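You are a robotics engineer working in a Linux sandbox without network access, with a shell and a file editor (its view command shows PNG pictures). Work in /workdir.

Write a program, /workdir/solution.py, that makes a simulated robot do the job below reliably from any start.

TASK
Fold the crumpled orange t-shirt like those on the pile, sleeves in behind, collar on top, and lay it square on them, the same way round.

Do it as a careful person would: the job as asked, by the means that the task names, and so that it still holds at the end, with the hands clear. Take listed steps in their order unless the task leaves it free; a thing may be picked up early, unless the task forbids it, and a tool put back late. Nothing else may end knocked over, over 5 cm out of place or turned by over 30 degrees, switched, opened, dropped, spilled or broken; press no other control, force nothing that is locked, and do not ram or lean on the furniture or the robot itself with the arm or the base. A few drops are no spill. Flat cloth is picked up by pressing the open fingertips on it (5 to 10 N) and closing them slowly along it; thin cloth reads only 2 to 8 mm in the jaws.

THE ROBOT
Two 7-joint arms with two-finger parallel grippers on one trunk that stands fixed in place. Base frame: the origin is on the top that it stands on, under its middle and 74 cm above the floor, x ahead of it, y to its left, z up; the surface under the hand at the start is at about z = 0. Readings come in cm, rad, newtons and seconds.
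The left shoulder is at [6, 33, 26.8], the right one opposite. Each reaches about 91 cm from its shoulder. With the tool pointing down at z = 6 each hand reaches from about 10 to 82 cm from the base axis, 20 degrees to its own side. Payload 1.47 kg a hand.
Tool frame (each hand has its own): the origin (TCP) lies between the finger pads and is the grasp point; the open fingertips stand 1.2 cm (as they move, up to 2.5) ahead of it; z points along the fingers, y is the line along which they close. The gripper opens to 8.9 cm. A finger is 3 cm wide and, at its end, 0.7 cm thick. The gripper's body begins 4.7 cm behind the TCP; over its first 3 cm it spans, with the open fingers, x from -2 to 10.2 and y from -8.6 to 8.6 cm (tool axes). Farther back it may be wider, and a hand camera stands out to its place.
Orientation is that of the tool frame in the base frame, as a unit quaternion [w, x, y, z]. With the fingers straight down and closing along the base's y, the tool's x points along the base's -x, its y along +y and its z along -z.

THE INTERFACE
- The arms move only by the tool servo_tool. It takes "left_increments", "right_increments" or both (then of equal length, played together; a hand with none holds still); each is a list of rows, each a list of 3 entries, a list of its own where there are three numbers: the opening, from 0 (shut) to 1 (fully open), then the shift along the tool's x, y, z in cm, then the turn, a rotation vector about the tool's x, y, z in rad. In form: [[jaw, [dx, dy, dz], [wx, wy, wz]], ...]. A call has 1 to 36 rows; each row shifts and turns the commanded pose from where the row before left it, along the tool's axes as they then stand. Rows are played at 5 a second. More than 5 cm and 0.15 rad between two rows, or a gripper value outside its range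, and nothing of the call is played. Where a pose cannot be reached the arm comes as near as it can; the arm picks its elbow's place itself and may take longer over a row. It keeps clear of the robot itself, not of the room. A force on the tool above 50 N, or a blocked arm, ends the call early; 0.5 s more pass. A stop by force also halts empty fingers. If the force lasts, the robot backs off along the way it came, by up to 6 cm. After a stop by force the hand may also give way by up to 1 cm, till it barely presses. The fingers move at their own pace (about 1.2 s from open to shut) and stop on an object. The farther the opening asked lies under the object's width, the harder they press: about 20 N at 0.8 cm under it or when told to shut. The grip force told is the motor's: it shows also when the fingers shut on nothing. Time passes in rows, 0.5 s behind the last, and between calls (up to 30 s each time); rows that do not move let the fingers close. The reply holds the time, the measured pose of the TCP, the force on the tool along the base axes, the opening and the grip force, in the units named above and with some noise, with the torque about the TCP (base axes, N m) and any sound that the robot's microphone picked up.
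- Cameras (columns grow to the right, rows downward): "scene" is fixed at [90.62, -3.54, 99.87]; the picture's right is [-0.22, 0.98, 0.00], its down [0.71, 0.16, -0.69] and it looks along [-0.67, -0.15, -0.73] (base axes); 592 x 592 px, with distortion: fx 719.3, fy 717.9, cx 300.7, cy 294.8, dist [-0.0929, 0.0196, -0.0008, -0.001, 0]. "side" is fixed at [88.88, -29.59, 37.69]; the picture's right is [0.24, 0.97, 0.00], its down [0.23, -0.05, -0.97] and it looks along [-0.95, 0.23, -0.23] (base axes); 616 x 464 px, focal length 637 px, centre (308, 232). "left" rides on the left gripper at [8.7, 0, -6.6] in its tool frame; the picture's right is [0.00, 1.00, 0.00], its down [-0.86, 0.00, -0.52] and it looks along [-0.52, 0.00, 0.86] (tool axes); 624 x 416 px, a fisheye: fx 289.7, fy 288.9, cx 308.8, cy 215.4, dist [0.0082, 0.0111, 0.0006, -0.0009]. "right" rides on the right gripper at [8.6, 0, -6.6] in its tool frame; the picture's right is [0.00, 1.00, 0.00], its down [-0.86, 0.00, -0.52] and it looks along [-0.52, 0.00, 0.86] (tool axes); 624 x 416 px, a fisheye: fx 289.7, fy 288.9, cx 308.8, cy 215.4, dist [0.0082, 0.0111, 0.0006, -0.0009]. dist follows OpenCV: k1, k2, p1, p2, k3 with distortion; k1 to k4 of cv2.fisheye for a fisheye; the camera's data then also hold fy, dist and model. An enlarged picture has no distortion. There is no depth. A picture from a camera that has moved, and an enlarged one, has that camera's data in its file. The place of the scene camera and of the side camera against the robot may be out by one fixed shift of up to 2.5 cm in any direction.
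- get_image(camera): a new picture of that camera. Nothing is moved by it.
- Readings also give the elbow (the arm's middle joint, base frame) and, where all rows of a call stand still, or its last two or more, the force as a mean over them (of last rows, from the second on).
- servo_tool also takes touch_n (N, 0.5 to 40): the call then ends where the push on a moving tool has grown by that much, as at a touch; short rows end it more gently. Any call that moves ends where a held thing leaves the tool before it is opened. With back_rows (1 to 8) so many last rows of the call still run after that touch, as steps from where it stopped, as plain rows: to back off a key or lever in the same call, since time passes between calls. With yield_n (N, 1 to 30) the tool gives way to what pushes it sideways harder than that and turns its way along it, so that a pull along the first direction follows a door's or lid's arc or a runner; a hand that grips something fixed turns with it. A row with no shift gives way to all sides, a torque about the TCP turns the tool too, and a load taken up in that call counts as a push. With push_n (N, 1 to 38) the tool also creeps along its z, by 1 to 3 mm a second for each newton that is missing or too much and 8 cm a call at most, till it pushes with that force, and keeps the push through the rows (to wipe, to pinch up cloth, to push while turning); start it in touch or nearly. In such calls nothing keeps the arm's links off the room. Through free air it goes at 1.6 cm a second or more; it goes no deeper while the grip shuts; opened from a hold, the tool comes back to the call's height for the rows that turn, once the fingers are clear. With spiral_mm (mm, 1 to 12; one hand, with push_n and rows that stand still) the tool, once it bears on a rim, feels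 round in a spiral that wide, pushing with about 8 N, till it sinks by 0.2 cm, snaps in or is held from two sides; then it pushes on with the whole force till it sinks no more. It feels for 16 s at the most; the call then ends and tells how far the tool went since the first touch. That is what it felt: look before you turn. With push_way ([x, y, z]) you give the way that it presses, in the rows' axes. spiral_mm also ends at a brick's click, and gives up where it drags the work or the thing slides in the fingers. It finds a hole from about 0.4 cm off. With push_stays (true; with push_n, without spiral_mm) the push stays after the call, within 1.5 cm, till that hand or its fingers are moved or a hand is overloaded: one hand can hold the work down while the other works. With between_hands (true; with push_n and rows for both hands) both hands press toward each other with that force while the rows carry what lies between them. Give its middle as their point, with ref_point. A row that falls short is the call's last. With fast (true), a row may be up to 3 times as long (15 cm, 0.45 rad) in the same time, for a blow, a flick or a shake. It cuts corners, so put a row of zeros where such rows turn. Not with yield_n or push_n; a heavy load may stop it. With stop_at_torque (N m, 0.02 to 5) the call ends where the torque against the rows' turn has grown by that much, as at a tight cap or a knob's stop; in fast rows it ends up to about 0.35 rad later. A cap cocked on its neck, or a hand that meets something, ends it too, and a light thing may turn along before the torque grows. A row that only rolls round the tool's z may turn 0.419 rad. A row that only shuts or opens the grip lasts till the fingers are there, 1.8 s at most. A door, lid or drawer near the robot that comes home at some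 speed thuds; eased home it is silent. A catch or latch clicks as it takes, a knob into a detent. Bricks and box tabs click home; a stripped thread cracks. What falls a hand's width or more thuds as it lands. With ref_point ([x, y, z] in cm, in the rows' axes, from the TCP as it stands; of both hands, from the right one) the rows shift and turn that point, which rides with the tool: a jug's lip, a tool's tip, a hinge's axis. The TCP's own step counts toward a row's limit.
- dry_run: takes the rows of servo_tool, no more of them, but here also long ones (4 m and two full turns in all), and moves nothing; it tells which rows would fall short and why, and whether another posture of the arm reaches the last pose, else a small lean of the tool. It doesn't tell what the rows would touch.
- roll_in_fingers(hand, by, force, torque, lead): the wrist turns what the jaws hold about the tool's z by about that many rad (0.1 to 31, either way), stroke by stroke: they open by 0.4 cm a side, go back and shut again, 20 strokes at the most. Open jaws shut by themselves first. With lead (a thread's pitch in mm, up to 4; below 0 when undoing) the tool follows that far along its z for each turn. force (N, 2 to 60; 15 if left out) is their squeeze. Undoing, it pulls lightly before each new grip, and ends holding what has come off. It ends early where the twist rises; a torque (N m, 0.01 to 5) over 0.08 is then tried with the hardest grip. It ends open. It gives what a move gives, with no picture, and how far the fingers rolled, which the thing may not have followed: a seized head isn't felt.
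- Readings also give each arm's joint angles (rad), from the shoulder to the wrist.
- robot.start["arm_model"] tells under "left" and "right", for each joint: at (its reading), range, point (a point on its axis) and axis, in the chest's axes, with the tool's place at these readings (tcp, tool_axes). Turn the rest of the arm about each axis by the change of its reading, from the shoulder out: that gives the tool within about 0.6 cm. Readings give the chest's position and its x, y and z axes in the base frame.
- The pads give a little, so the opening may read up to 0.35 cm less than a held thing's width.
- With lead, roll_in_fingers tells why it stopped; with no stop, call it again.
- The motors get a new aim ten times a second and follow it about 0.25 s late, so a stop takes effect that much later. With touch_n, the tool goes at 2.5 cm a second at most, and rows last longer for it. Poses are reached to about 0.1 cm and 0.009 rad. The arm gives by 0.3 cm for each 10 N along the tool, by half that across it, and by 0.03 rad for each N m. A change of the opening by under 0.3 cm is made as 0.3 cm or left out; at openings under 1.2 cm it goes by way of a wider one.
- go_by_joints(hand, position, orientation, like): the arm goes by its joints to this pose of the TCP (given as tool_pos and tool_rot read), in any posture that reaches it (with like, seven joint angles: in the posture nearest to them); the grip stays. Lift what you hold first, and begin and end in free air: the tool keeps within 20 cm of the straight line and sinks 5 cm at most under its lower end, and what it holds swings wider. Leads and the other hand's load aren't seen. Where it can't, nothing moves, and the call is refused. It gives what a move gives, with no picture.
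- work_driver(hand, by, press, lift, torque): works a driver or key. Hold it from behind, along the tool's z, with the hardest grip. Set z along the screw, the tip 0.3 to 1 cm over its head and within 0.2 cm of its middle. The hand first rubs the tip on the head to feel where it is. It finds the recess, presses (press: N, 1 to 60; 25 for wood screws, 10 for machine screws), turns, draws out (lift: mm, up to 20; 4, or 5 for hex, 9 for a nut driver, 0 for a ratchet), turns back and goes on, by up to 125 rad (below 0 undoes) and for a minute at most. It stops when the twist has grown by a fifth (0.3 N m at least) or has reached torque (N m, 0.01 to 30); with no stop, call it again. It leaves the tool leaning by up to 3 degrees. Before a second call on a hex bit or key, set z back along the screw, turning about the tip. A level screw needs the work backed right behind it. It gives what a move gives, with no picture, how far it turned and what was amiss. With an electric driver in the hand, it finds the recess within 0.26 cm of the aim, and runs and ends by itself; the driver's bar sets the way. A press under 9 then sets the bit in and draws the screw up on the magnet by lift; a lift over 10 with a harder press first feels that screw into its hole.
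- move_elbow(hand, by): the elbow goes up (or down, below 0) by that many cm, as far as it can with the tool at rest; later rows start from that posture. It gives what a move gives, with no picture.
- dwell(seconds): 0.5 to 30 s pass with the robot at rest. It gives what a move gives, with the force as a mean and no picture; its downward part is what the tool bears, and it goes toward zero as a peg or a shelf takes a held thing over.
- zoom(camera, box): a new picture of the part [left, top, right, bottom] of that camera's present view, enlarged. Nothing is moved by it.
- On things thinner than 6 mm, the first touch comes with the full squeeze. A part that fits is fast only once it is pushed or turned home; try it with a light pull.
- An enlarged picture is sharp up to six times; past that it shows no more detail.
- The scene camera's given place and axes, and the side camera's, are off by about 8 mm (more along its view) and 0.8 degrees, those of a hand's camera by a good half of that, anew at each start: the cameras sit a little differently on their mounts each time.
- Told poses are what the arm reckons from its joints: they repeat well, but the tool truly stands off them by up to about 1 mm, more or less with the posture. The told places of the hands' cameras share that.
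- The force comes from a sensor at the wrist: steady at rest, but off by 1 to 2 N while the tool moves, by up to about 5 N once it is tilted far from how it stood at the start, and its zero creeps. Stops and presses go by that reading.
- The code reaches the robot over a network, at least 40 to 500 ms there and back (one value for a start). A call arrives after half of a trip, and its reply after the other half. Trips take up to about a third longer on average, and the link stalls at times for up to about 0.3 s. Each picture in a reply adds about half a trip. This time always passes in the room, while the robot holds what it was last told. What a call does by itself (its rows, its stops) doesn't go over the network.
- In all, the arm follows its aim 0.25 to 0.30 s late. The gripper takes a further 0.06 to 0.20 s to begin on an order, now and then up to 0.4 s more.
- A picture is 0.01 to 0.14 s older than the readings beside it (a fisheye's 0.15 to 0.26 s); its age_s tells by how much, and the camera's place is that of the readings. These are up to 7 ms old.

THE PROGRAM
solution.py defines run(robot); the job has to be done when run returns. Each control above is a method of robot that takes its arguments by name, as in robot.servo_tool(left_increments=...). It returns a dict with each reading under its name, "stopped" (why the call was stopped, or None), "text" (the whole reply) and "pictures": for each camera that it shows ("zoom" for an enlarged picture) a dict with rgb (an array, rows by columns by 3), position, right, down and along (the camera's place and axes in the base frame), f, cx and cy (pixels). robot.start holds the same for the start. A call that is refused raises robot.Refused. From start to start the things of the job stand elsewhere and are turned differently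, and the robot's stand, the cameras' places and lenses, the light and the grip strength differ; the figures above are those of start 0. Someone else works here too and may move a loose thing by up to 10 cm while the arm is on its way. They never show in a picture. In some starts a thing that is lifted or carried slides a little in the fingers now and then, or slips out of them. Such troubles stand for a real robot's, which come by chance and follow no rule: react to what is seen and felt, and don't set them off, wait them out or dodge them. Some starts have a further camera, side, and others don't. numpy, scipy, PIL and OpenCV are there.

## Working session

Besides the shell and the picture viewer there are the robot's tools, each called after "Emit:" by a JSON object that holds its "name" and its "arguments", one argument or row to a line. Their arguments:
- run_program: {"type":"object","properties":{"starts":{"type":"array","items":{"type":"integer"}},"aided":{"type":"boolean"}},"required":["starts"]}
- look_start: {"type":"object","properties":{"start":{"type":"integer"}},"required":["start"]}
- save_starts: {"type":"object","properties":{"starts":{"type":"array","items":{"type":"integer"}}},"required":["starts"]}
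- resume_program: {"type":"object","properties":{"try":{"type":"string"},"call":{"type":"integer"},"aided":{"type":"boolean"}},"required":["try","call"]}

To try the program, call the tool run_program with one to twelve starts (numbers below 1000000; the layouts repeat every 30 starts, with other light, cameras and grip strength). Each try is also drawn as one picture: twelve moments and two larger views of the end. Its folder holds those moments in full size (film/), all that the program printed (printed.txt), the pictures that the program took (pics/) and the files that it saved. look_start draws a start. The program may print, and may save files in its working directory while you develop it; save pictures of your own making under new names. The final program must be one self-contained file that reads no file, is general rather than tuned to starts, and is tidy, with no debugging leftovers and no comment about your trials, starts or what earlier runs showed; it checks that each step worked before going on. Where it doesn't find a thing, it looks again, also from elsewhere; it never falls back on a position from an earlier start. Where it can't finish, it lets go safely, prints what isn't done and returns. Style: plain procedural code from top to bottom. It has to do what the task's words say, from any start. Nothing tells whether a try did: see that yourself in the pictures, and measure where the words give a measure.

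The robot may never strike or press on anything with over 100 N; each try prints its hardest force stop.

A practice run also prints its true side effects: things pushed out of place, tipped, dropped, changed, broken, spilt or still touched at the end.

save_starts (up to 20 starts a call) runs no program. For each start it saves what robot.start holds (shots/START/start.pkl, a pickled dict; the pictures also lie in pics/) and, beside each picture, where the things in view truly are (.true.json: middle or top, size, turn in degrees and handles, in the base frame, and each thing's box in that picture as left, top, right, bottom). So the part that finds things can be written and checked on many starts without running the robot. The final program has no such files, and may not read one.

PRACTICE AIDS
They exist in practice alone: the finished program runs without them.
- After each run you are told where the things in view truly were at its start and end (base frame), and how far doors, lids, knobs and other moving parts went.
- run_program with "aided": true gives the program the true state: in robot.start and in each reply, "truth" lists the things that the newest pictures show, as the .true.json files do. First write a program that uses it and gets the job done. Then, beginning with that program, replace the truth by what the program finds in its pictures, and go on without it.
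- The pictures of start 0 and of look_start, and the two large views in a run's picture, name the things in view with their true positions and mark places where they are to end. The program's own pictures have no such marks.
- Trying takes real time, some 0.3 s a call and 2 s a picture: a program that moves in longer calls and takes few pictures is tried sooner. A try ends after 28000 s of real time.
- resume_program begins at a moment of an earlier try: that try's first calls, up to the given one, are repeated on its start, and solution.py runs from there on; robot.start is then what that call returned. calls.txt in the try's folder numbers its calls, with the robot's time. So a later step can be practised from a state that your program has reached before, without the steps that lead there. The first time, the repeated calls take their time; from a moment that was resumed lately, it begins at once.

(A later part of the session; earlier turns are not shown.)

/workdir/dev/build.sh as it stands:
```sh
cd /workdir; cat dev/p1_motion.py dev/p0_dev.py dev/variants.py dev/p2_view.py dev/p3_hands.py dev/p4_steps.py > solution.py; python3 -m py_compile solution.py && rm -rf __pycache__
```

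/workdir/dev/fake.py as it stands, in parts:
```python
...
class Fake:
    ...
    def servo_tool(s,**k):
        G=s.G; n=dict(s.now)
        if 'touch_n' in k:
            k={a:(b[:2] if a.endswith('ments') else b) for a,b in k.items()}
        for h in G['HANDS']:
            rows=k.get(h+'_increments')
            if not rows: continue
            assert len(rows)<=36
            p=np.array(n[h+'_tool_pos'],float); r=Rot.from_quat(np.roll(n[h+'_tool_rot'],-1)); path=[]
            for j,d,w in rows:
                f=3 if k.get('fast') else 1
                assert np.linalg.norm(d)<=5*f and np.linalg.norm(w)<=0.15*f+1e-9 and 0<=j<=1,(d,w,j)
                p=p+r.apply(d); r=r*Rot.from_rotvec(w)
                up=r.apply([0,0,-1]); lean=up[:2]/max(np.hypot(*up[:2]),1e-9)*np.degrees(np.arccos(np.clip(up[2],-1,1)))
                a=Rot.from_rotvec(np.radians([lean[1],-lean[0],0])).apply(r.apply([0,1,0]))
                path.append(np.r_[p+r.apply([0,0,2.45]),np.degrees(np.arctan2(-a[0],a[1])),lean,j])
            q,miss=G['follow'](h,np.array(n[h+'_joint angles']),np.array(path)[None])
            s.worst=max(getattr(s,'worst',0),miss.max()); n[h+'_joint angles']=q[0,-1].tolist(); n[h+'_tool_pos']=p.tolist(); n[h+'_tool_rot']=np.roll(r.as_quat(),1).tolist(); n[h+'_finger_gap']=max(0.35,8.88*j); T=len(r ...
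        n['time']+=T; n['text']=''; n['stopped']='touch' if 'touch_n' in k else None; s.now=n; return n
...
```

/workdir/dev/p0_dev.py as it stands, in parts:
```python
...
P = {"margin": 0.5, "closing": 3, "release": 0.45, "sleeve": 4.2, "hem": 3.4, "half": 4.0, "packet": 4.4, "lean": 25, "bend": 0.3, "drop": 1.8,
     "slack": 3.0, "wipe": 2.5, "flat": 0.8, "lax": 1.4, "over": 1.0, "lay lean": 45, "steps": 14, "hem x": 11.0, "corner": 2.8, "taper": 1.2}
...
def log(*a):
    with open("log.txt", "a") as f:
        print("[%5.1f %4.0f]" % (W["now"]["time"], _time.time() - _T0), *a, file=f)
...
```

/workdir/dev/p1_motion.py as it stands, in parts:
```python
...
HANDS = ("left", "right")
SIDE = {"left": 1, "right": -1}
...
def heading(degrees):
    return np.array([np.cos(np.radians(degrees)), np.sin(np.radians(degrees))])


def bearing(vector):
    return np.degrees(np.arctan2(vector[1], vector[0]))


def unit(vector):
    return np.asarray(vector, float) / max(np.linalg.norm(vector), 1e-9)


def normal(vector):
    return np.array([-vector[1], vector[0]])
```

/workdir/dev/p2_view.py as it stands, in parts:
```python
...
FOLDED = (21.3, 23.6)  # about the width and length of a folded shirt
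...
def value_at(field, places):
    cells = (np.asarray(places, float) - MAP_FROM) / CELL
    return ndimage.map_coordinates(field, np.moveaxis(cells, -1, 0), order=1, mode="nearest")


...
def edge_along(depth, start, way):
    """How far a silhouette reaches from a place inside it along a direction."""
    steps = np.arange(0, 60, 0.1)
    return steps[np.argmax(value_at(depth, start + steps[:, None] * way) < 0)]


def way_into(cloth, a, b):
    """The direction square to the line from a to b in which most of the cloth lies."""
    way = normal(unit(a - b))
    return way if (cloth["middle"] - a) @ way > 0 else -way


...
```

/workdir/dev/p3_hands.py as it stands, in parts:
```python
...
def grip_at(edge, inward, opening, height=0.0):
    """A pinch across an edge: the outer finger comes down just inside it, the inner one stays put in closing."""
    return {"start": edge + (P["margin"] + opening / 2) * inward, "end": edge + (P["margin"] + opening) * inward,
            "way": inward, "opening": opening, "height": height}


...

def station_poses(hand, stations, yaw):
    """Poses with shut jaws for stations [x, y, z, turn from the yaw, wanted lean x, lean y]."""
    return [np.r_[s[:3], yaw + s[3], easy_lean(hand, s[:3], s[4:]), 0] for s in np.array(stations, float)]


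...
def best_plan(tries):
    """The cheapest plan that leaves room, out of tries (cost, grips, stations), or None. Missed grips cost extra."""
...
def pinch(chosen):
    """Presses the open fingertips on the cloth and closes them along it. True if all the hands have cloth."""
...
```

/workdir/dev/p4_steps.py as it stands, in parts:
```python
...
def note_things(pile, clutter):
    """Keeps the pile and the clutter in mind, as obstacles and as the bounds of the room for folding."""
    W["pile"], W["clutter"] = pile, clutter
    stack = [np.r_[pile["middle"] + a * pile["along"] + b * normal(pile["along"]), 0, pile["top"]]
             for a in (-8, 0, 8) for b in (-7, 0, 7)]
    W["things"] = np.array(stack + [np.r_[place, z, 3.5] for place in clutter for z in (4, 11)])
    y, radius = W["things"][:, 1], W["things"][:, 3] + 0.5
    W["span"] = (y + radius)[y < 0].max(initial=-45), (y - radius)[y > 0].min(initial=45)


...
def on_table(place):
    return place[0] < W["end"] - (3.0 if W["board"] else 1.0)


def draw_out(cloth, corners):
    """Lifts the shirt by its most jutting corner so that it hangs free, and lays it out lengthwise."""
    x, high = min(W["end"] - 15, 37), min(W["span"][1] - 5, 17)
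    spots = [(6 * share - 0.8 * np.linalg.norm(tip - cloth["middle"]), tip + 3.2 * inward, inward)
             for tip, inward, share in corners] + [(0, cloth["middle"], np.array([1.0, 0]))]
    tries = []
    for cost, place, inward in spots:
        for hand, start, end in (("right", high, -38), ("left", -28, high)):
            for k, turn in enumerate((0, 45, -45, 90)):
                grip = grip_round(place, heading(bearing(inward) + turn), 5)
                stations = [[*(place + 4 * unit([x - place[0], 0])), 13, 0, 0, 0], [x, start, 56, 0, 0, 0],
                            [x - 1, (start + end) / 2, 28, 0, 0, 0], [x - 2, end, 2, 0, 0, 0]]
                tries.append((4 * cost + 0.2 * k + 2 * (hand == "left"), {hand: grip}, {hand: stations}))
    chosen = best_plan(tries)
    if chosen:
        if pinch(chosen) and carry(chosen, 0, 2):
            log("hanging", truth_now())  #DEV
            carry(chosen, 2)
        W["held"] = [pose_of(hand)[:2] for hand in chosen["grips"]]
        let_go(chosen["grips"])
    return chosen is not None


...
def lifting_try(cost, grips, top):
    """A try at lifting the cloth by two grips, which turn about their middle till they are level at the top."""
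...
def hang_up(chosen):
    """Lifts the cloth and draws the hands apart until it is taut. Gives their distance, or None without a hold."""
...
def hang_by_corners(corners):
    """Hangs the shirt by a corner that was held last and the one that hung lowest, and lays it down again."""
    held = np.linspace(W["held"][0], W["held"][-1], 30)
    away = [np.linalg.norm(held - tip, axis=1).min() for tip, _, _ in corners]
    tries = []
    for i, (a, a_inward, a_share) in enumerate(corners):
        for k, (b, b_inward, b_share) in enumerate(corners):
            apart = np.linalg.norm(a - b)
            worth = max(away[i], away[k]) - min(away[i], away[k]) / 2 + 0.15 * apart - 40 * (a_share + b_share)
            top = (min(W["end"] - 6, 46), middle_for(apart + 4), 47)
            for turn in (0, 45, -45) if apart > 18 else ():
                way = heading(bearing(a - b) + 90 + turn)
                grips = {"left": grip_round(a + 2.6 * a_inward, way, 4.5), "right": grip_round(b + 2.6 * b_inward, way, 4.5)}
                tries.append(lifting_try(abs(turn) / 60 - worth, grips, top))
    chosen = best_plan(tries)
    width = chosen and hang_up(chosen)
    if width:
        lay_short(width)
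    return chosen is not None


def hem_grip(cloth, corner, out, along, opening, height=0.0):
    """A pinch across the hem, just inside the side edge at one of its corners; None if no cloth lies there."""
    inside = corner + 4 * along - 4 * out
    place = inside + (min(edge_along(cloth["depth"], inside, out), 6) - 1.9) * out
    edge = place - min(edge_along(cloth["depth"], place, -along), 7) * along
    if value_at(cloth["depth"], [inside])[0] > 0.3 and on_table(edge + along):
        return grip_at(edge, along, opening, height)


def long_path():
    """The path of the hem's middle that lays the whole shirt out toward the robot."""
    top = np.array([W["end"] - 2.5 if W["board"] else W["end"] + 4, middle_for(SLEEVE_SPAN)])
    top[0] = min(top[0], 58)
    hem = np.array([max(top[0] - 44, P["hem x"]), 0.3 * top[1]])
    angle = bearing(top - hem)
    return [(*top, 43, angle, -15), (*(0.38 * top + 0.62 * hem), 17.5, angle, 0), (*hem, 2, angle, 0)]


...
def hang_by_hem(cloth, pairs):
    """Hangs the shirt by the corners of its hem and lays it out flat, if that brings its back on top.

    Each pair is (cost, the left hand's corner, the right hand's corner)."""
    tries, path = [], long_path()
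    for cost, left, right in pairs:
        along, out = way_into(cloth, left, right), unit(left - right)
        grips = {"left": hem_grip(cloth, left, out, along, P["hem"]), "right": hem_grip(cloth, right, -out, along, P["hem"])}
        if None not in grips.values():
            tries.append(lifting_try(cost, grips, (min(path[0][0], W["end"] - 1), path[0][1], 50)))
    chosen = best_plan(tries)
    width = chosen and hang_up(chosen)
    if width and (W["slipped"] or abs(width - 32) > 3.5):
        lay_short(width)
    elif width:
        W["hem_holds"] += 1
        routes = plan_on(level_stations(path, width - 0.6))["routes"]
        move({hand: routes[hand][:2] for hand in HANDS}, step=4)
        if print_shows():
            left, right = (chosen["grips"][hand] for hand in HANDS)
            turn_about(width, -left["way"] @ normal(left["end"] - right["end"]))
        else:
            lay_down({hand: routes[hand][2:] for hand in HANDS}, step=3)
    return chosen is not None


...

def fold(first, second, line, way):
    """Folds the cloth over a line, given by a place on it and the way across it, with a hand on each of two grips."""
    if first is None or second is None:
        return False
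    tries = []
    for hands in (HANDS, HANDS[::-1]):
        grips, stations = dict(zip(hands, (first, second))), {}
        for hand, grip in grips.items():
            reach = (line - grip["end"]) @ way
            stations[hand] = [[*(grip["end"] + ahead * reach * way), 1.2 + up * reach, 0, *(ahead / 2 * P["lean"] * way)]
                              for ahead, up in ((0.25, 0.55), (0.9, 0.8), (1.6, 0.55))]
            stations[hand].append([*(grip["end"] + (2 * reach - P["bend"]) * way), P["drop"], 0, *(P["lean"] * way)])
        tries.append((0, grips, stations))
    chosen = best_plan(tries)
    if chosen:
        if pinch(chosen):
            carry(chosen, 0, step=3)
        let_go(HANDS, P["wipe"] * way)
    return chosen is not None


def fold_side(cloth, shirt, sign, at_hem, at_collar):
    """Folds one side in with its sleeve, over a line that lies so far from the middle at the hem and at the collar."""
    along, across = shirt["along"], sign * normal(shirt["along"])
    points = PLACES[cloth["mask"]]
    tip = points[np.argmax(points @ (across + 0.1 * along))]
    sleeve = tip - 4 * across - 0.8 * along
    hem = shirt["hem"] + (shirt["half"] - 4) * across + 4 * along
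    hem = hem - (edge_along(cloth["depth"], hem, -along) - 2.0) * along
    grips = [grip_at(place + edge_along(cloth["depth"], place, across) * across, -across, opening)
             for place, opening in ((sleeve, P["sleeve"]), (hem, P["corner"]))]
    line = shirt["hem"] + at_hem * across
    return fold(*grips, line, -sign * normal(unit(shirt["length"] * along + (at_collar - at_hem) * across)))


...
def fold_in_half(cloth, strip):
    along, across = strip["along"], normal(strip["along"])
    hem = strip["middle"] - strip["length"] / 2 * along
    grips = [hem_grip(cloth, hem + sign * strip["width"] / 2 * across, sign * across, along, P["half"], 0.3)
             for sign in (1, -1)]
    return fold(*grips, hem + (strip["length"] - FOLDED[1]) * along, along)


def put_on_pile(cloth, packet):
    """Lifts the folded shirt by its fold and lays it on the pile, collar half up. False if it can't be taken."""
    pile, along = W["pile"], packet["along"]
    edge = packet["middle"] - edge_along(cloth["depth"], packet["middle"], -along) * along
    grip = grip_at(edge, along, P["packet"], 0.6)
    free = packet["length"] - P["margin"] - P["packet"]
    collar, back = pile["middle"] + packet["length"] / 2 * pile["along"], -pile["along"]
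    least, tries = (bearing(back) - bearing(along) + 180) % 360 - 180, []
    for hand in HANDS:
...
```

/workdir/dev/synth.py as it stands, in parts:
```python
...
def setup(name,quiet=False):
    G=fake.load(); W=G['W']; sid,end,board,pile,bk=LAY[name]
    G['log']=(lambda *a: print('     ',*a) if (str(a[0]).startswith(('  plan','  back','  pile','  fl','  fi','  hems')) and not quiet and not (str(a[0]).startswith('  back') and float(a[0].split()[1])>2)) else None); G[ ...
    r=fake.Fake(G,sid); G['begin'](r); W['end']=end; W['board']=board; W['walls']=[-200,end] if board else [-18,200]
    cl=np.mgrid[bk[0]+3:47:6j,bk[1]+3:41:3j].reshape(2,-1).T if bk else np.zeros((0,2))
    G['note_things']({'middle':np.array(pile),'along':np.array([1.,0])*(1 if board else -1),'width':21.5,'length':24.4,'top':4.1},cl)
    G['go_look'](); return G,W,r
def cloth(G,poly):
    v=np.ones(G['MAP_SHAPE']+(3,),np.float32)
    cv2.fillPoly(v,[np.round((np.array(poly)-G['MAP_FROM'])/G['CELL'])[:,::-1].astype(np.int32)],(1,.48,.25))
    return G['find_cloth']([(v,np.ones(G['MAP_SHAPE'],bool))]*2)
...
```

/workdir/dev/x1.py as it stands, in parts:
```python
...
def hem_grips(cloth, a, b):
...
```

```bash
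cd /workdir; cat > /tmp/b.py <<'E'
import sys; sys.path.insert(0,'/workdir/dev'); import synth,numpy as np,itertools
G,W,r=synth.setup('A42',True); names="reach stretch joints self mast walls table things".split()
for x,half in ((13.3,7.7),(13.3,8.8),(16,7.7)):
  C={};R={};opts={}
  for h in G['HANDS']:
    s=G['SIDE'][h]; routes=[];opts[h]=[]
    for yaw in (-90,90,270,450):
      for t in (-10,0,5,10,15,20,25):
        d=np.array([x,s*half,1,yaw,0,s*t,.45]); over=G['raised'](d,9); via=(G['pose_of'](h)+over)/2; via[:2]=(30,22*s)
        routes.append([via,over,d]);opts[h].append((yaw,t))
    routes=np.array(routes); c,rooms=G['room_for'](h,G['spread'](h,routes,[8,8,2])); C[h]=c[:,-3:];R[h]=rooms[:,-3:].min(1)
  out=[]
  for i,j in itertools.product(range(28),range(28)):
    ap=G['gaps'](C['left'][i],G['RADII'],C['right'][j],G['RADII']).min()-.5
    out.append((min(ap,R['left'][i].min(),R['right'][j].min()),opts['left'][i],opts['right'][j],ap,names[R['left'][i].argmin()],R['left'][i].min(),names[R['right'][j].argmin()],R['right'][j].min()))
  print(x,half)
  for o in sorted(out,reverse=True)[:7]: print('  %.1f L%s R%s apart %.1f L%s %.1f R%s %.1f'%o)
E
python3 /tmp/b.py
```

```text
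13.3 7.7
  -3.9 L(90, -10) R(270, 0) apart -3.4 Lwalls -0.9 Rwalls -3.9
  -4.0 L(90, 0) R(270, 0) apart -3.3 Lwalls -4.0 Rwalls -3.9
  -4.0 L(90, 0) R(270, -10) apart -3.4 Lwalls -4.0 Rwalls -0.9
  -4.3 L(90, -10) R(270, -10) apart -4.3 Lwalls -0.9 Rwalls -0.9
  -5.0 L(90, 0) R(270, 5) apart -4.0 Lwalls -4.0 Rwalls -5.0
  -5.0 L(90, -10) R(270, 5) apart -4.0 Lwalls -0.9 Rwalls -5.0
  -5.1 L(90, 5) R(270, 0) apart -4.0 Lwalls -5.1 Rwalls -3.9
13.3 8.8
  -2.3 L(90, -10) R(270, -10) apart -2.3 Lwalls -1.7 Rwalls -1.7
  -4.6 L(90, -10) R(270, 0) apart -3.1 Lwalls -1.7 Rwalls -4.6
  -4.6 L(90, 0) R(270, -10) apart -3.1 Lwalls -4.6 Rwalls -1.7
  -5.1 L(90, 0) R(270, 0) apart -5.1 Lwalls -4.6 Rwalls -4.6
  -5.6 L(90, 0) R(270, 5) apart -4.0 Lwalls -4.6 Rwalls -5.6
  -5.6 L(90, -10) R(270, 5) apart -2.9 Lwalls -1.7 Rwalls -5.6
  -5.7 L(90, 5) R(270, 5) apart -3.3 Lwalls -5.7 Rwalls -5.6
16 7.7
  -3.3 L(90, 0) R(270, 0) apart -3.3 Lwalls -2.2 Rwalls -2.2
  -3.4 L(90, 0) R(270, -10) apart -3.4 Lwalls -2.2 Rwalls 1.0
  -3.4 L(90, -10) R(270, 0) apart -3.4 Lwalls 1.0 Rwalls -2.2
  -4.0 L(90, 0) R(270, 5) apart -4.0 Lwalls -2.2 Rwalls -3.4
  -4.0 L(90, 5) R(270, 0) apart -4.0 Lwalls -3.4 Rwalls -2.2
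  -4.0 L(90, 5) R(270, -10) apart -4.0 Lwalls -3.4 Rwalls 1.0
  -4.0 L(90, -10) R(270, 5) apart -4.0 Lwalls 1.0 Rwalls -3.4
```

```bash
cd /workdir; cat > /tmp/b.py <<'E'
import sys; sys.path.insert(0,'/workdir/dev'); import synth,numpy as np,itertools
G,W,r=synth.setup('A42',True); names="reach stretch joints self mast walls table things".split()
for x,half in ((13.3,7.2),):
 for phi in (0,30,45,60,75,90):
  C={};R={};opts={}
  for h in G['HANDS']:
    s=G['SIDE'][h]; routes=[];opts[h]=[]
    for yaw in (-90,90,270,450):
      for t in (0,10,15,20,25,30,35):
        way=-s*phi; ld=G['heading'](way+s*90)
        d=np.array([x,s*half,1,yaw+way,*(t*ld),.4]); over=G['raised'](d,9); via=(G['pose_of'](h)+over)/2; via[:2]=(30,22*s)
        routes.append([via,over,d]);opts[h].append((yaw+way,t))
    routes=np.array(routes); c,rooms=G['room_for'](h,G['spread'](h,routes,[8,8,2])); C[h]=c[:,-3:];R[h]=rooms[:,-3:].min(1)
  out=[]
  for i,j in itertools.product(range(28),range(28)):
    ap=G['gaps'](C['left'][i],G['RADII'],C['right'][j],G['RADII']).min()-.5
    out.append((min(ap,R['left'][i].min(),R['right'][j].min()),opts['left'][i],opts['right'][j],ap,names[R['left'][i].argmin()],R['left'][i].min(),names[R['right'][j].argmin()],R['right'][j].min()))
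  print(x,half,phi)
  for o in sorted(out,reverse=True)[:4]: print('  %.1f L%s R%s apart %.1f L%s %.1f R%s %.1f'%o)
E
python3 /tmp/b.py
```

```text
13.3 7.2 0
  -3.6 L(90, 0) R(270, 0) apart -2.3 Lwalls -3.6 Rwalls -3.6
  -5.3 L(90, 35) R(270, 0) apart 0.1 Ljoints -5.3 Rwalls -3.6
  -5.6 L(90, 35) R(270, 10) apart 1.2 Ljoints -5.3 Rwalls -5.6
  -5.6 L(90, 0) R(270, 10) apart -3.5 Lwalls -3.6 Rwalls -5.6
13.3 7.2 30
  -0.8 L(60, 35) R(300, 35) apart 6.6 Lwalls -0.8 Rwalls -0.7
  -1.4 L(60, 35) R(300, 30) apart 5.7 Lwalls -0.8 Rwalls -1.4
  -1.5 L(60, 30) R(300, 35) apart 5.7 Lwalls -1.5 Rwalls -0.7
  -1.5 L(60, 30) R(300, 30) apart 4.7 Lwalls -1.5 Rwalls -1.4
13.3 7.2 45
  3.4 L(45, 35) R(315, 35) apart 7.1 Lwalls 4.0 Rself 3.4
  2.7 L(45, 35) R(315, 30) apart 6.3 Lwalls 4.0 Rwalls 2.7
  2.7 L(45, 30) R(315, 35) apart 6.3 Lwalls 2.7 Rself 3.4
  2.7 L(45, 30) R(315, 30) apart 5.5 Lwalls 2.7 Rwalls 2.7
13.3 7.2 60
  5.0 L(30, 35) R(330, 35) apart 6.2 Lreach 5.0 Rreach 5.0
  5.0 L(30, 35) R(330, 30) apart 5.9 Lreach 5.0 Rreach 5.0
  5.0 L(30, 30) R(330, 35) apart 5.9 Lreach 5.0 Rreach 5.0
  5.0 L(30, 30) R(330, 30) apart 5.7 Lreach 5.0 Rreach 5.0
13.3 7.2 75
  3.5 L(15, 35) R(345, 35) apart 3.5 Lreach 5.0 Rreach 5.0
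  3.5 L(15, 35) R(165, 35) apart 3.5 Lreach 5.0 Rtable 3.5
  3.5 L(195, 35) R(345, 35) apart 3.5 Ltable 3.5 Rreach 5.0
  3.5 L(195, 35) R(165, 35) apart 3.5 Ltable 3.5 Rtable 3.5
13.3 7.2 90
  1.9 L(0, 10) R(360, 35) apart 1.9 Lmast 3.2 Rreach 5.0
  1.9 L(0, 35) R(360, 10) apart 1.9 Lreach 5.0 Rmast 3.2
  1.9 L(0, 10) R(180, 35) apart 1.9 Lmast 3.2 Rtable 3.5
  1.9 L(180, 35) R(360, 10) apart 1.9 Ltable 3.5 Rmast 3.2
```

```bash
cd /workdir; python3 - <<'E'
import glob,re,numpy as np
for f in sorted(glob.glob('runs/00[67]*/log.txt')):
    L=open(f).read().split('\n'); 
    for i,l in enumerate(L):
        for m in re.finditer(r"([lr]) \[([^\]]*)\] g([\d.]+) F\[([^\]]*)\]",l):
            p=[float(v) for v in m.group(2).split(',')]; F=[float(v) for v in m.group(4).split(',')]; g=float(m.group(3))
            if p[2]<3 and g<1.5 and F[2]>3 and np.hypot(*p[4:6])>17: print(f[5:16],m.group(1),p[:3],'tilt %.0f g %.2f'%(np.hypot(*p[4:6]),g), 'SLIP' if 'left the tool' in ' '.join(L[i:i+6]) else '')
E
grep -h "left the tool" runs/00[67]*/log.txt | wc -l
```

```text
007_start0/ r [16.1, -23.3, 0.8] tilt 22 g 0.56 
007_start12 l [13.5, -2.4, 1.3] tilt 20 g 0.35 
007_start12 r [17.0, -25.1, 0.7] tilt 29 g 0.48 
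007_start12 l [15.6, 19.9, 0.7] tilt 18 g 0.67 
007_start12 r [17.0, -24.7, 0.6] tilt 23 g 0.40 
007_start12 r [16.8, -21.6, 0.8] tilt 20 g 0.67 
007_start13 r [15.0, -20.8, 0.5] tilt 18 g 0.44 
007_start13 l [15.8, 25.6, 0.9] tilt 30 g 0.77 
007_start13 r [15.8, -26.5, 0.8] tilt 26 g 0.48 
007_start13 l [15.9, 26.6, 0.9] tilt 29 g 0.40 
007_start13 l [16.5, 23.1, 0.6] tilt 22 g 0.64 
007_start14 l [17.2, 21.1, 0.6] tilt 17 g 0.59 
007_start14 r [17.3, -23.9, 0.7] tilt 20 g 0.69 
007_start14 l [16.2, 25.1, 0.7] tilt 26 g 0.43 
007_start14 l [15.0, 21.9, 0.6] tilt 21 g 0.49 
007_start20 r [16.2, -19.2, 0.8] tilt 18 g 0.71 
007_start20 l [17.7, 23.2, 0.8] tilt 18 g 0.61 
007_start20 r [17.1, -21.5, 0.8] tilt 19 g 0.36 
007_start23 r [16.3, -25.6, 0.9] tilt 27 g 0.58 
007_start23 r [16.6, -23.4, 0.7] tilt 22 g 0.47 
007_start23 r [16.9, -29.5, 1.0] tilt 29 g 0.61 
007_start27 r [17.1, -24.0, 1.0] tilt 21 g 0.43 
007_start27 r [17.2, -31.5, 1.3] tilt 32 g 0.75 
007_start27 r [16.2, -29.3, 0.9] tilt 30 g 0.64 
007_start3/ r [15.9, -22.5, 0.7] tilt 20 g 0.44 
007_start4/ r [8.1, -23.5, 1.1] tilt 35 g 0.40 
007_start4/ r [49.4, -4.2, 0.7] tilt 22 g 0.44 
007_start4/ l [15.9, 24.3, 0.7] tilt 23 g 0.52 
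007_start4/ l [16.1, 22.2, 0.5] tilt 18 g 0.60 
007_start4/ l [17.2, 24.3, 0.6] tilt 20 g 0.52 
007_start5/ l [16.0, 21.2, 0.6] tilt 20 g 0.48 
007_start5/ r [16.2, -25.1, 0.8] tilt 23 g 0.70 
007_start5/ r [16.1, -24.8, 0.7] tilt 23 g 0.70 
007_start6/ l [16.5, 20.9, 0.7] tilt 18 g 0.73 
007_start6/ r [17.1, -24.7, 0.7] tilt 25 g 0.53 
007_start7/ r [10.3, -22.3, 0.8] tilt 25 g 0.48 
2
```

```bash
cd /workdir; python3 - <<'E'
s=open('dev/p3_hands.py').read()
s=s.replace('''def station_poses''','''def swivelled(grip, angle):
    """The same pinch with its closing direction turned."""
    way = heading(bearing(grip["way"]) + angle)
    return dict(grip, way=way, end=grip["start"] + np.linalg.norm(grip["end"] - grip["start"]) * way)


def station_poses''')
open('dev/p3_hands.py','w').write(s)
s=open('dev/p4_steps.py').read()
s=s.replace('''    y, radius = W["things"][:, 1], W["things"][:, 3] + 0.5
''','''    y, radius = W["things"][:, 1], W["things"][:, 3] + 0.5 + 0.3 * W["things"][:, 2]
''')
a=s.index('def hem_grip'); b=s.index('def long_path')
s=s[:a]+'''def hem_grips(cloth, left, right, opening, height=0.0):
    """Ways to pinch a hem just inside its two corners, square to it or aslant, as (cost, grips)."""
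    along, grips = way_into(cloth, left, right), {}
    for hand, corner in zip(HANDS, (left, right)):
        out = SIDE[hand] * unit(left - right)
        inside = corner + 4 * along - 4 * out
        place = inside + (min(edge_along(cloth["depth"], inside, out), 6) - 1.9) * out
        edge = place - min(edge_along(cloth["depth"], place, -along), 7) * along
        if value_at(cloth["depth"], [inside])[0] < 0.3 or not on_table(edge + along):
            return []
        grips[hand] = grip_at(edge, along, opening, height)
    inward = np.sign(normal(along) @ (right - left))
    return [(slant / 30, {hand: swivelled(grips[hand], SIDE[hand] * inward * slant) for hand in HANDS})
            for slant in (0, 30, 55)]


'''+s[b:]
a=s.index('    tries, path = [], long_path()'); b=s.index('    width = chosen and hang_up(chosen)\n    if width and (W')
s=s[:a]+'''    path = long_path()
    top = (min(path[0][0], W["end"] - 1), path[0][1], 50)
    chosen = best_plan([lifting_try(cost + more, grips, top) for cost, left, right in pairs
                        for more, grips in hem_grips(cloth, left, right, P["hem"])])
'''+s[b:]
a=s.index('def fold(first'); b=s.index('    chosen = best_plan(tries)\n    if chosen:\n        if pinch(chosen):\n')
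s=s[:a]+'''def fold(holds, line, way):
    """Folds the cloth over a line, given by a place on it and the way across it, by one of the holds (cost, grips)."""
    tries = []
    for cost, grips in holds:
        stations = {}
        for hand, grip in grips.items():
            reach = (line - grip["end"]) @ way
            stations[hand] = [[*(grip["end"] + ahead * reach * way), 1.2 + up * reach, 0, *(ahead / 2 * P["lean"] * way)]
                              for ahead, up in ((0.25, 0.55), (0.9, 0.8), (1.6, 0.55))]
            stations[hand].append([*(grip["end"] + (2 * reach - P["bend"]) * way), P["drop"], 0, *(P["lean"] * way)])
        tries.append((cost, grips, stations))
'''+s[b:]
s=s.replace('''    line = shirt["hem"] + at_hem * across
    return fold(*grips, line, -sign''','''    holds = [(0, dict(zip(hands, grips))) for hands in (HANDS[::sign], HANDS[::-sign])]
    return fold(holds, shirt["hem"] + at_hem * across, -sign''')
a=s.index('    along, across = strip["along"]'); b=s.index('def put_on_pile')
s=s[:a]+'''    along = strip["along"]
    hem, out = strip["middle"] - strip["length"] / 2 * along, strip["width"] / 2 * normal(along) * np.sign(along[0])
    return fold(hem_grips(cloth, hem + out, hem - out, P["half"], 0.3), hem + (strip["length"] - FOLDED[1]) * along, along)


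'''+s[b:]
open('dev/p4_steps.py','w').write(s)
E
sh dev/build.sh; python3 dev/synth.py frt | grep -v "hems\|flat?\|first fold" | cut -c1-150
```

```text
A32 (np.float64(-45.0), np.float64(20.5))
        plan ['left', 'right'] room 2.9 cost 0.3 it1 bend 0.2  tilts [0, 0]
        plan release 2.6 it1 bend 1.2 
   fold0 False one side cpu 0.3 sim 15.9 miss 0.1
        plan ['right', 'left'] room 2.8 cost 0.5 it1 bend 0.3  tilts [0, 1]
        plan release 3.0 it0 bend 0.0 
   fold1 False both sides cpu 0.3 sim 15.1 miss 0.1
        plan ['left', 'right'] room -2.4 cost 11.4 it1 bend 4.2 Lmast 2.1@2 Lwalls 0.3@1 Rself 1.8@2 Rwalls -1.3@1 = -2.4@1 tilts [8, 9]
        plan ['left', 'right'] room -3.4 cost 14.6 it2 bend 4.9 Lwalls 1.2@1 Rmast 0.5@2 Rwalls 0.5@1 = -3.4@4 tilts [12, 7]
        plan ['left', 'right'] room 2.3 cost 5.3 it5 bend 20.8  tilts [29, 12]
        plan release 3.0 it0 bend 0.0 
   fold2 False halved cpu 2.1 sim 14.3 miss 0.1
        plan ['left'] room 3.0 cost 0.4 it1 bend 0.0  tilts [0]
        plan release 4.3 it0 bend 0.0 
   fold3 True halved cpu 0.4 sim 26.9 miss 0.0
        plan ['left', 'right'] room 2.5 cost 4.3 it2 bend 6.9  tilts [6, 17]
        plan on 2.5 it3 bend 3.3 
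        plan release 2.9 it2 bend 1.2 
   relay None open cpu 0.5 sim 21.8 miss 0.0
        plan ['left', 'right'] room 4.9 cost 5.9 it0 bend 0.0  tilts [0, 0]
        plan on 2.5 it2 bend 1.6 
        plan release 2.4 it1 bend 0.2 
   T None open cpu 0.4 sim 24.6 miss 0.0
        plan ['left', 'right'] room 4.9 cost 5.9 it0 bend 0.0  tilts [0, 0]
        plan on 2.5 it3 bend 2.5 
        plan on 3.1 it1 bend 0.6 
        plan release 5.0 it0 bend 0.0 
   turn None open cpu 0.5 sim 27.8 miss 0.0
        plan ['left', 'right'] room -1.8 cost 9.7 it0 bend 0.0 Rreach -1.8@2 tilts [0, 0]
        plan ['left', 'right'] room -209.7 cost 426.6 it0 bend 0.0 Rreach -209.7@6 Rself -5.2@5 Rwalls 1.6@1 Rtable -0.1@5 tilts [0, 0]
        plan ['left', 'right'] room 2.8 cost 2.5 it2 bend 1.6  tilts [1, 2]
        plan on 2.7 it1 bend 0.0 
        plan release 2.4 it1 bend 0.3 
   repick None open cpu 1.0 sim 23.3 miss 0.1
        plan ['left', 'right'] room 2.5 cost 4.3 it2 bend 6.8  tilts [7, 17]
        plan on 2.5 it3 bend 3.0 
        plan on 2.5 it4 bend 8.2 
        plan release 2.4 it0 bend 0.0 
   turn None open cpu 0.7 sim 27.0 miss 0.0
        plan ['left', 'right'] room -2.3 cost 10.9 it1 bend 2.4 Lreach -2.3@3 Lwalls 1.6@1 tilts [5, 0]
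        plan ['left', 'right'] room 2.1 cost 3.0 it8 bend 0.4 Lreach 2.1@4 tilts [0, 0]
        plan on 2.6 it1 bend 0.1 
        plan release 2.5 it1 bend 0.3 
   repick None open cpu 2.0 sim 21.1 miss 0.0
A42 (np.float64(-45.0), np.float64(30.5))
        plan ['left', 'right'] room 2.9 cost 0.2 it1 bend 0.2  tilts [0, 0]
        plan release 2.4 it0 bend 0.0 
   fold0 False one side cpu 0.3 sim 15.7 miss 0.1
        plan ['right', 'left'] room 2.9 cost 0.2 it1 bend 0.2  tilts [0, 0]
        plan release 2.9 it0 bend 0.0 
   fold1 False both sides cpu 0.3 sim 15.3 miss 0.1
        plan ['left', 'right'] room -2.4 cost 11.6 it1 bend 4.9 Lwalls -0.3@1 Rwalls 0.2@1 = -2.4@3 tilts [8, 4]
        plan ['left', 'right'] room -2.6 cost 13.6 it4 bend 13.9 Lreach 0.8@4 Lwalls 2.1@1 Rmast 0.7@2 Rwalls 2.0@1 = -2.6@4 tilts [21, 4]
        plan ['left', 'right'] room 2.4 cost 5.0 it3 bend 19.6  tilts [23, 22]
        plan release 3.0 it0 bend 0.0 
   fold2 False halved cpu 2.6 sim 14.1 miss 0.0
        plan ['left'] room 2.7 cost 1.0 it1 bend 0.4  tilts [0]
        plan release 5.0 it0 bend 0.0 
   fold3 True halved cpu 0.4 sim 27.1 miss 0.0
        plan ['left', 'right'] room 2.5 cost 4.0 it4 bend 5.6  tilts [9, 15]
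        plan on 2.5 it1 bend 0.4 
        plan release 2.8 it2 bend 0.3 
   relay None open cpu 0.6 sim 21.8 miss 0.0
        plan ['left', 'right'] room 5.0 cost 5.9 it0 bend 0.0  tilts [0, 0]
        plan on 2.9 it0 bend 0.0 
        plan release 3.0 it1 bend 0.0 
   T None open cpu 0.4 sim 24.6 miss 0.0
        plan ['left', 'right'] room 5.0 cost 5.9 it0 bend 0.0  tilts [0, 0]
        plan on 2.5 it1 bend 0.3 
        plan on 3.1 it1 bend 0.5 
        plan release 4.6 it0 bend 0.0 
   turn None open cpu 0.4 sim 27.8 miss 0.0
        plan ['left', 'right'] room 3.0 cost 0.1 it2 bend 0.6  tilts [0, 1]
        plan on 2.8 it2 bend 1.7 
        plan release 2.7 it1 bend 0.4 
   repick None open cpu 0.5 sim 24.0 miss 0.0
        plan ['left', 'right'] room 2.7 cost 3.4 it3 bend 3.8  tilts [9, 12]
        plan on 3.0 it1 bend 0.1 
        plan on 2.6 it4 bend 6.7 
        plan release 2.2 it7 bend 0.3 Rwalls 2.2@2
   turn None open cpu 0.7 sim 27.2 miss 0.0
        plan ['left', 'right'] room 2.6 cost 1.0 it2 bend 1.3  tilts [1, 0]
        plan on 2.7 it2 bend 1.3 
        plan release 2.7 it1 bend 0.3 
   repick None open cpu 0.5 sim 24.8 miss 0.1
B53 (np.float64(-40.5), np.float64(22.45))
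        plan ['left', 'right'] room 2.8 cost 0.5 it1 bend 0.5  tilts [0, 0]
        plan release 2.6 it3 bend 1.1 
   fold0 False one side cpu 0.4 sim 16.1 miss 0.1
        plan ['right', 'left'] room 2.8 cost 0.5 it1 bend 0.1  tilts [0, 0]
        plan release 2.9 it0 bend 0.0 
   fold1 False both sides cpu 0.3 sim 16.3 miss 0.9
        plan ['left', 'right'] room 2.4 cost 2.8 it5 bend 14.2  tilts [20, 3]
        plan ['left', 'right'] room 2.3 cost 3.5 it4 bend 11.2  tilts [19, 6]
        plan release 2.5 it1 bend 0.7 
   fold2 False halved cpu 1.7 sim 20.1 miss 0.1
        plan ['right'] room 2.9 cost 1.6 it1 bend 0.1  tilts [0]
        plan release 5.0 it0 bend 0.0 
   fold3 True halved cpu 0.5 sim 27.5 miss 0.3
        plan ['left', 'right'] room 2.8 cost 3.2 it2 bend 2.5  tilts [7, 16]
        plan on 2.4 it2 bend 2.7 
        plan release 3.0 it0 bend 0.0 
   relay None open cpu 0.5 sim 24.8 miss 0.0
        plan ['left', 'right'] room 0.2 cost 11.7 it1 bend 2.5 Lwalls 0.2@2 Rwalls 0.2@2 tilts [0, 0]
        plan ['left', 'right'] room 2.4 cost 9.4 it5 bend 9.3  tilts [23, 23]
        plan ['left', 'right'] room 2.3 cost 10.0 it2 bend 6.9  tilts [13, 13]
        plan on 2.9 it1 bend 0.8 
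        plan release 3.0 it0 bend 0.0 
   T None open cpu 2.5 sim 24.5 miss 0.2
        plan ['left', 'right'] room 0.2 cost 11.7 it1 bend 2.4 Lwalls 0.2@2 Rwalls 0.2@2 tilts [0, 0]
        plan ['left', 'right'] room 2.2 cost 9.8 it8 bend 8.9 Lwalls 2.2@2 tilts [19, 23]
        plan ['left', 'right'] room 2.4 cost 10.0 it2 bend 7.7  tilts [14, 14]
        plan on 2.6 it0 bend 0.0 
        plan release 3.5 it0 bend 0.0 
   turn None open cpu 2.5 sim 24.5 miss 0.6Traceback (most recent call last):
  File "/workdir/dev/synth.py", line 41, in <module>
    t('turn',lambda:hem(c0,True)); a,b=W['turned']
                                   ^^^
TypeError: cannot unpack non-iterable NoneType object
```

```bash
cd /workdir; wc -l dev/p?_*.py solution.py; python3 - <<'E'
s=open('dev/fake.py').read()
s=s.replace("k={a:(b[:2] if a.endswith('ments') else b) for a,b in k.items()}","n_=int(np.clip(31.9-(G['pose_of']('left')[1]-G['pose_of']('right')[1]),2,5)); k={a:(b[:n_] if a.endswith('ments') else b) for a,b in k.items()}")
open('dev/fake.py','w').write(s)
E
python3 dev/synth.py frt B53 B58 B63 B63b | grep -v "hems\|flat?\|first fold\|release [2-5]\|plan on [2-5]" | cut -c1-150 | tail -n +12
```

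```text
    66 dev/p0_dev.py
   288 dev/p1_motion.py
   217 dev/p2_old.py
   232 dev/p2_view.py
   211 dev/p3_hands.py
   185 dev/p3_old.py
   363 dev/p4_old.py
   368 dev/p4_steps.py
  1166 solution.py
  3096 total
   relay None open cpu 0.6 sim 25.2 miss 0.0
        plan ['left', 'right'] room 0.2 cost 11.7 it1 bend 2.5 Lwalls 0.2@2 Rwalls 0.2@2 tilts [0, 0]
        plan ['left', 'right'] room 2.3 cost 9.4 it4 bend 9.1  tilts [23, 22]
        plan ['left', 'right'] room 2.3 cost 10.0 it2 bend 7.0  tilts [13, 13]
   T None open cpu 2.7 sim 26.6 miss 0.2
        plan ['left', 'right'] room 0.2 cost 11.7 it1 bend 2.4 Lwalls 0.2@2 Rwalls 0.2@2 tilts [0, 0]
        plan ['left', 'right'] room 2.3 cost 9.5 it8 bend 9.3  tilts [22, 23]
        plan ['left', 'right'] room 1.4 cost 12.3 it3 bend 9.2 Lwalls 1.4@2 Rwalls 2.2@1 tilts [25, 13]
        plan on -46.1 it0 bend 0.0 Ljoints -46.1@3 Rwalls -1.6@4 = 0.9@3
        plan release -41.2 it0 bend 0.0 Ljoints -41.2@0 Rwalls -1.6@1
        back -32.1 it0 bend 0.0 Ljoints -32.1@0 Rwalls 0.3@0
   turn None open cpu 3.0 sim 31.4 miss 0.1
        plan ['left', 'right'] room -10.7 cost 27.8 it1 bend 1.2 Lwalls -1.7@3 Rreach -10.7@4 Rwalls 0.8@6 tilts [18, 0]
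        plan ['left', 'right'] room 0.2 cost 7.2 it5 bend 5.1 Rreach 0.2@4 tilts [19, 0]
        plan ['left', 'right'] room 2.4 cost 5.0 it5 bend 18.0  tilts [32, 1]
   repick None open cpu 1.9 sim 24.0 miss 0.6
        plan ['left', 'right'] room 2.8 cost 3.2 it2 bend 2.6  tilts [7, 17]
        plan on -0.6 it1 bend 2.0 Lwalls -0.6@4 Rmast 1.6@4
        plan release -0.6 it0 bend 0.0 Lwalls -0.6@1 Rmast 1.4@0
   turn None open cpu 0.8 sim 28.6 miss 0.2
        plan ['left', 'right'] room -9.1 cost 24.3 it0 bend 0.0 Lreach -9.1@4 Lwalls 0.1@6 Rwalls 0.0@6 = 1.5@1 tilts [0, 10]
        plan ['left', 'right'] room 2.3 cost 3.1 it2 bend 5.3  tilts [0, 17]
   repick None open cpu 0.9 sim 23.4 miss 0.0
B58 (np.float64(-40.5), np.float64(26.2))
        plan ['left', 'right'] room 2.8 cost 0.5 it1 bend 0.1  tilts [0, 0]
   fold0 False one side cpu 0.3 sim 15.7 miss 0.2
        plan ['right', 'left'] room 2.9 cost 0.3 it1 bend 0.1  tilts [0, 0]
   fold1 False both sides cpu 0.3 sim 16.5 miss 0.3
        plan ['left', 'right'] room 2.2 cost 3.3 it7 bend 15.7 Ljoints 2.2@2 tilts [17, 8]
        plan ['left', 'right'] room 2.9 cost 2.6 it6 bend 13.3  tilts [21, 9]
   fold2 False halved cpu 2.1 sim 18.9 miss 0.0
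        plan ['right'] room 3.2 cost 1.6 it0 bend 0.0  tilts [0]
   fold3 True halved cpu 0.4 sim 27.5 miss 0.2
        plan ['left', 'right'] room 2.8 cost 2.9 it2 bend 2.0  tilts [9, 13]
   relay None open cpu 0.5 sim 22.0 miss 0.1
        plan ['left', 'right'] room 2.7 cost 6.6 it2 bend 1.6  tilts [0, 0]
   T None open cpu 0.4 sim 20.6 miss 0.0
        plan ['left', 'right'] room 2.7 cost 6.6 it2 bend 1.6  tilts [0, 0]
   turn None open cpu 0.6 sim 25.8 miss 0.0
        plan ['left', 'right'] room 2.4 cost 1.7 it2 bend 2.3  tilts [4, 0]
   repick None open cpu 0.5 sim 22.4 miss 0.5
        plan ['left', 'right'] room 2.8 cost 2.9 it2 bend 2.0  tilts [9, 13]
   turn None open cpu 0.6 sim 27.0 miss 0.1
        plan ['left', 'right'] room -31.1 cost 68.2 it0 bend 0.0 Ljoints -31.1@6 Lmast 2.1@3 Lwalls 1.1@6 Rwalls 1.1@6 tilts [0, 5]
        plan ['left', 'right'] room 2.8 cost 1.9 it3 bend 3.4  tilts [0, 14]
        plan on 0.8 it7 bend 2.6 Rreach 1.5@0 Rwalls 0.8@0
        plan release -4.3 it1 bend 1.1 Rjoints -4.3@2
   repick None open cpu 1.0 sim 27.0 miss 3.5
B63 (np.float64(-45.0), np.float64(21.2))
        plan ['left', 'right'] room 2.5 cost 1.0 it0 bend 0.0  tilts [0, 0]
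   fold0 False one side cpu 0.4 sim 17.3 miss 0.5
        plan ['right', 'left'] room 3.7 cost 0.0 it0 bend 0.0  tilts [0, 0]
   fold1 False both sides cpu 0.2 sim 15.1 miss 0.2
        plan ['left', 'right'] room 2.4 cost 2.6 it5 bend 13.4  tilts [22, 4]
        plan ['left', 'right'] room 2.8 cost 2.6 it6 bend 12.2  tilts [23, 2]
   fold2 False halved cpu 2.2 sim 18.5 miss 0.1
        plan ['right'] room 4.6 cost 1.8 it0 bend 0.0  tilts [0]
   fold3 True halved cpu 0.4 sim 27.3 miss 0.2
        plan ['left', 'right'] room 2.8 cost 2.7 it1 bend 0.2  tilts [4, 14]
   relay None open cpu 0.5 sim 22.2 miss 0.1
        plan ['left', 'right'] room 4.2 cost 5.9 it0 bend 0.0  tilts [0, 0]
   T None open cpu 0.4 sim 24.8 miss 0.0
        plan ['left', 'right'] room 4.2 cost 5.9 it0 bend 0.0  tilts [0, 0]
   turn None open cpu 0.5 sim 28.0 miss 0.0
        plan ['left', 'right'] room -68.1 cost 142.2 it0 bend 0.0 Rreach -68.1@4 tilts [0, 0]
        plan ['left', 'right'] room -47.4 cost 101.9 it0 bend 0.0 Ljoints 1.4@1 Rjoints -47.4@6 tilts [0, 0]
        plan ['left', 'right'] room 2.8 cost 2.7 it2 bend 2.6  tilts [0, 0]
   repick None open cpu 1.0 sim 27.2 miss 0.0
        plan ['left', 'right'] room 2.8 cost 2.7 it1 bend 0.2  tilts [4, 14]
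   turn None open cpu 0.6 sim 28.0 miss 0.1
        plan ['left', 'right'] room -9.6 cost 25.2 it0 bend 0.0 Lreach -9.6@4 tilts [0, 0]
        plan ['left', 'right'] room 2.4 cost 2.1 it6 bend 0.0  tilts [0, 0]
   repick None open cpu 1.0 sim 25.4 miss 0.0
B63b (np.float64(-40.5), np.float64(27.400000000000002))
        plan ['left', 'right'] room 2.7 cost 0.6 it1 bend 0.0  tilts [0, 0]
   fold0 False one side cpu 0.4 sim 15.7 miss 0.5
        plan ['right', 'left'] room 3.8 cost 0.0 it0 bend 0.0  tilts [0, 0]
   fold1 False both sides cpu 0.3 sim 15.3 miss 0.2
        plan ['left', 'right'] room 2.0 cost 3.1 it4 bend 10.3 Rself 2.0@2 = 2.0@7 tilts [16, 11]
        plan ['left', 'right'] room 2.6 cost 3.2 it6 bend 12.2  tilts [23, 3]
   fold2 False halved cpu 2.1 sim 18.5 miss 0.1
        plan ['right'] room 4.4 cost 1.7 it0 bend 0.0  tilts [0]
   fold3 True halved cpu 0.4 sim 27.5 miss 0.3
        plan ['left', 'right'] room 2.8 cost 2.8 it1 bend 0.0  tilts [10, 11]
   relay None open cpu 0.4 sim 22.0 miss 0.1
        plan ['left', 'right'] room 4.8 cost 5.9 it0 bend 0.0  tilts [0, 0]
   T None open cpu 0.4 sim 24.8 miss 0.0
        plan ['left', 'right'] room 4.8 cost 5.9 it0 bend 0.0  tilts [0, 0]
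   turn None open cpu 0.5 sim 28.0 miss 0.0
        plan ['left', 'right'] room 2.8 cost 0.4 it0 bend 0.0  tilts [0, 0]
   repick None open cpu 0.3 sim 22.2 miss 0.0
        plan ['left', 'right'] room 2.8 cost 2.8 it1 bend 0.1  tilts [10, 12]
   turn None open cpu 0.6 sim 27.0 miss 0.1
        plan ['left', 'right'] room -26.2 cost 58.5 it0 bend 0.0 Lreach -26.2@4 tilts [0, 0]
        plan ['left', 'right'] room 2.4 cost 2.2 it3 bend 0.0  tilts [0, 0]
   repick None open cpu 0.8 sim 25.2 miss 0.0
```

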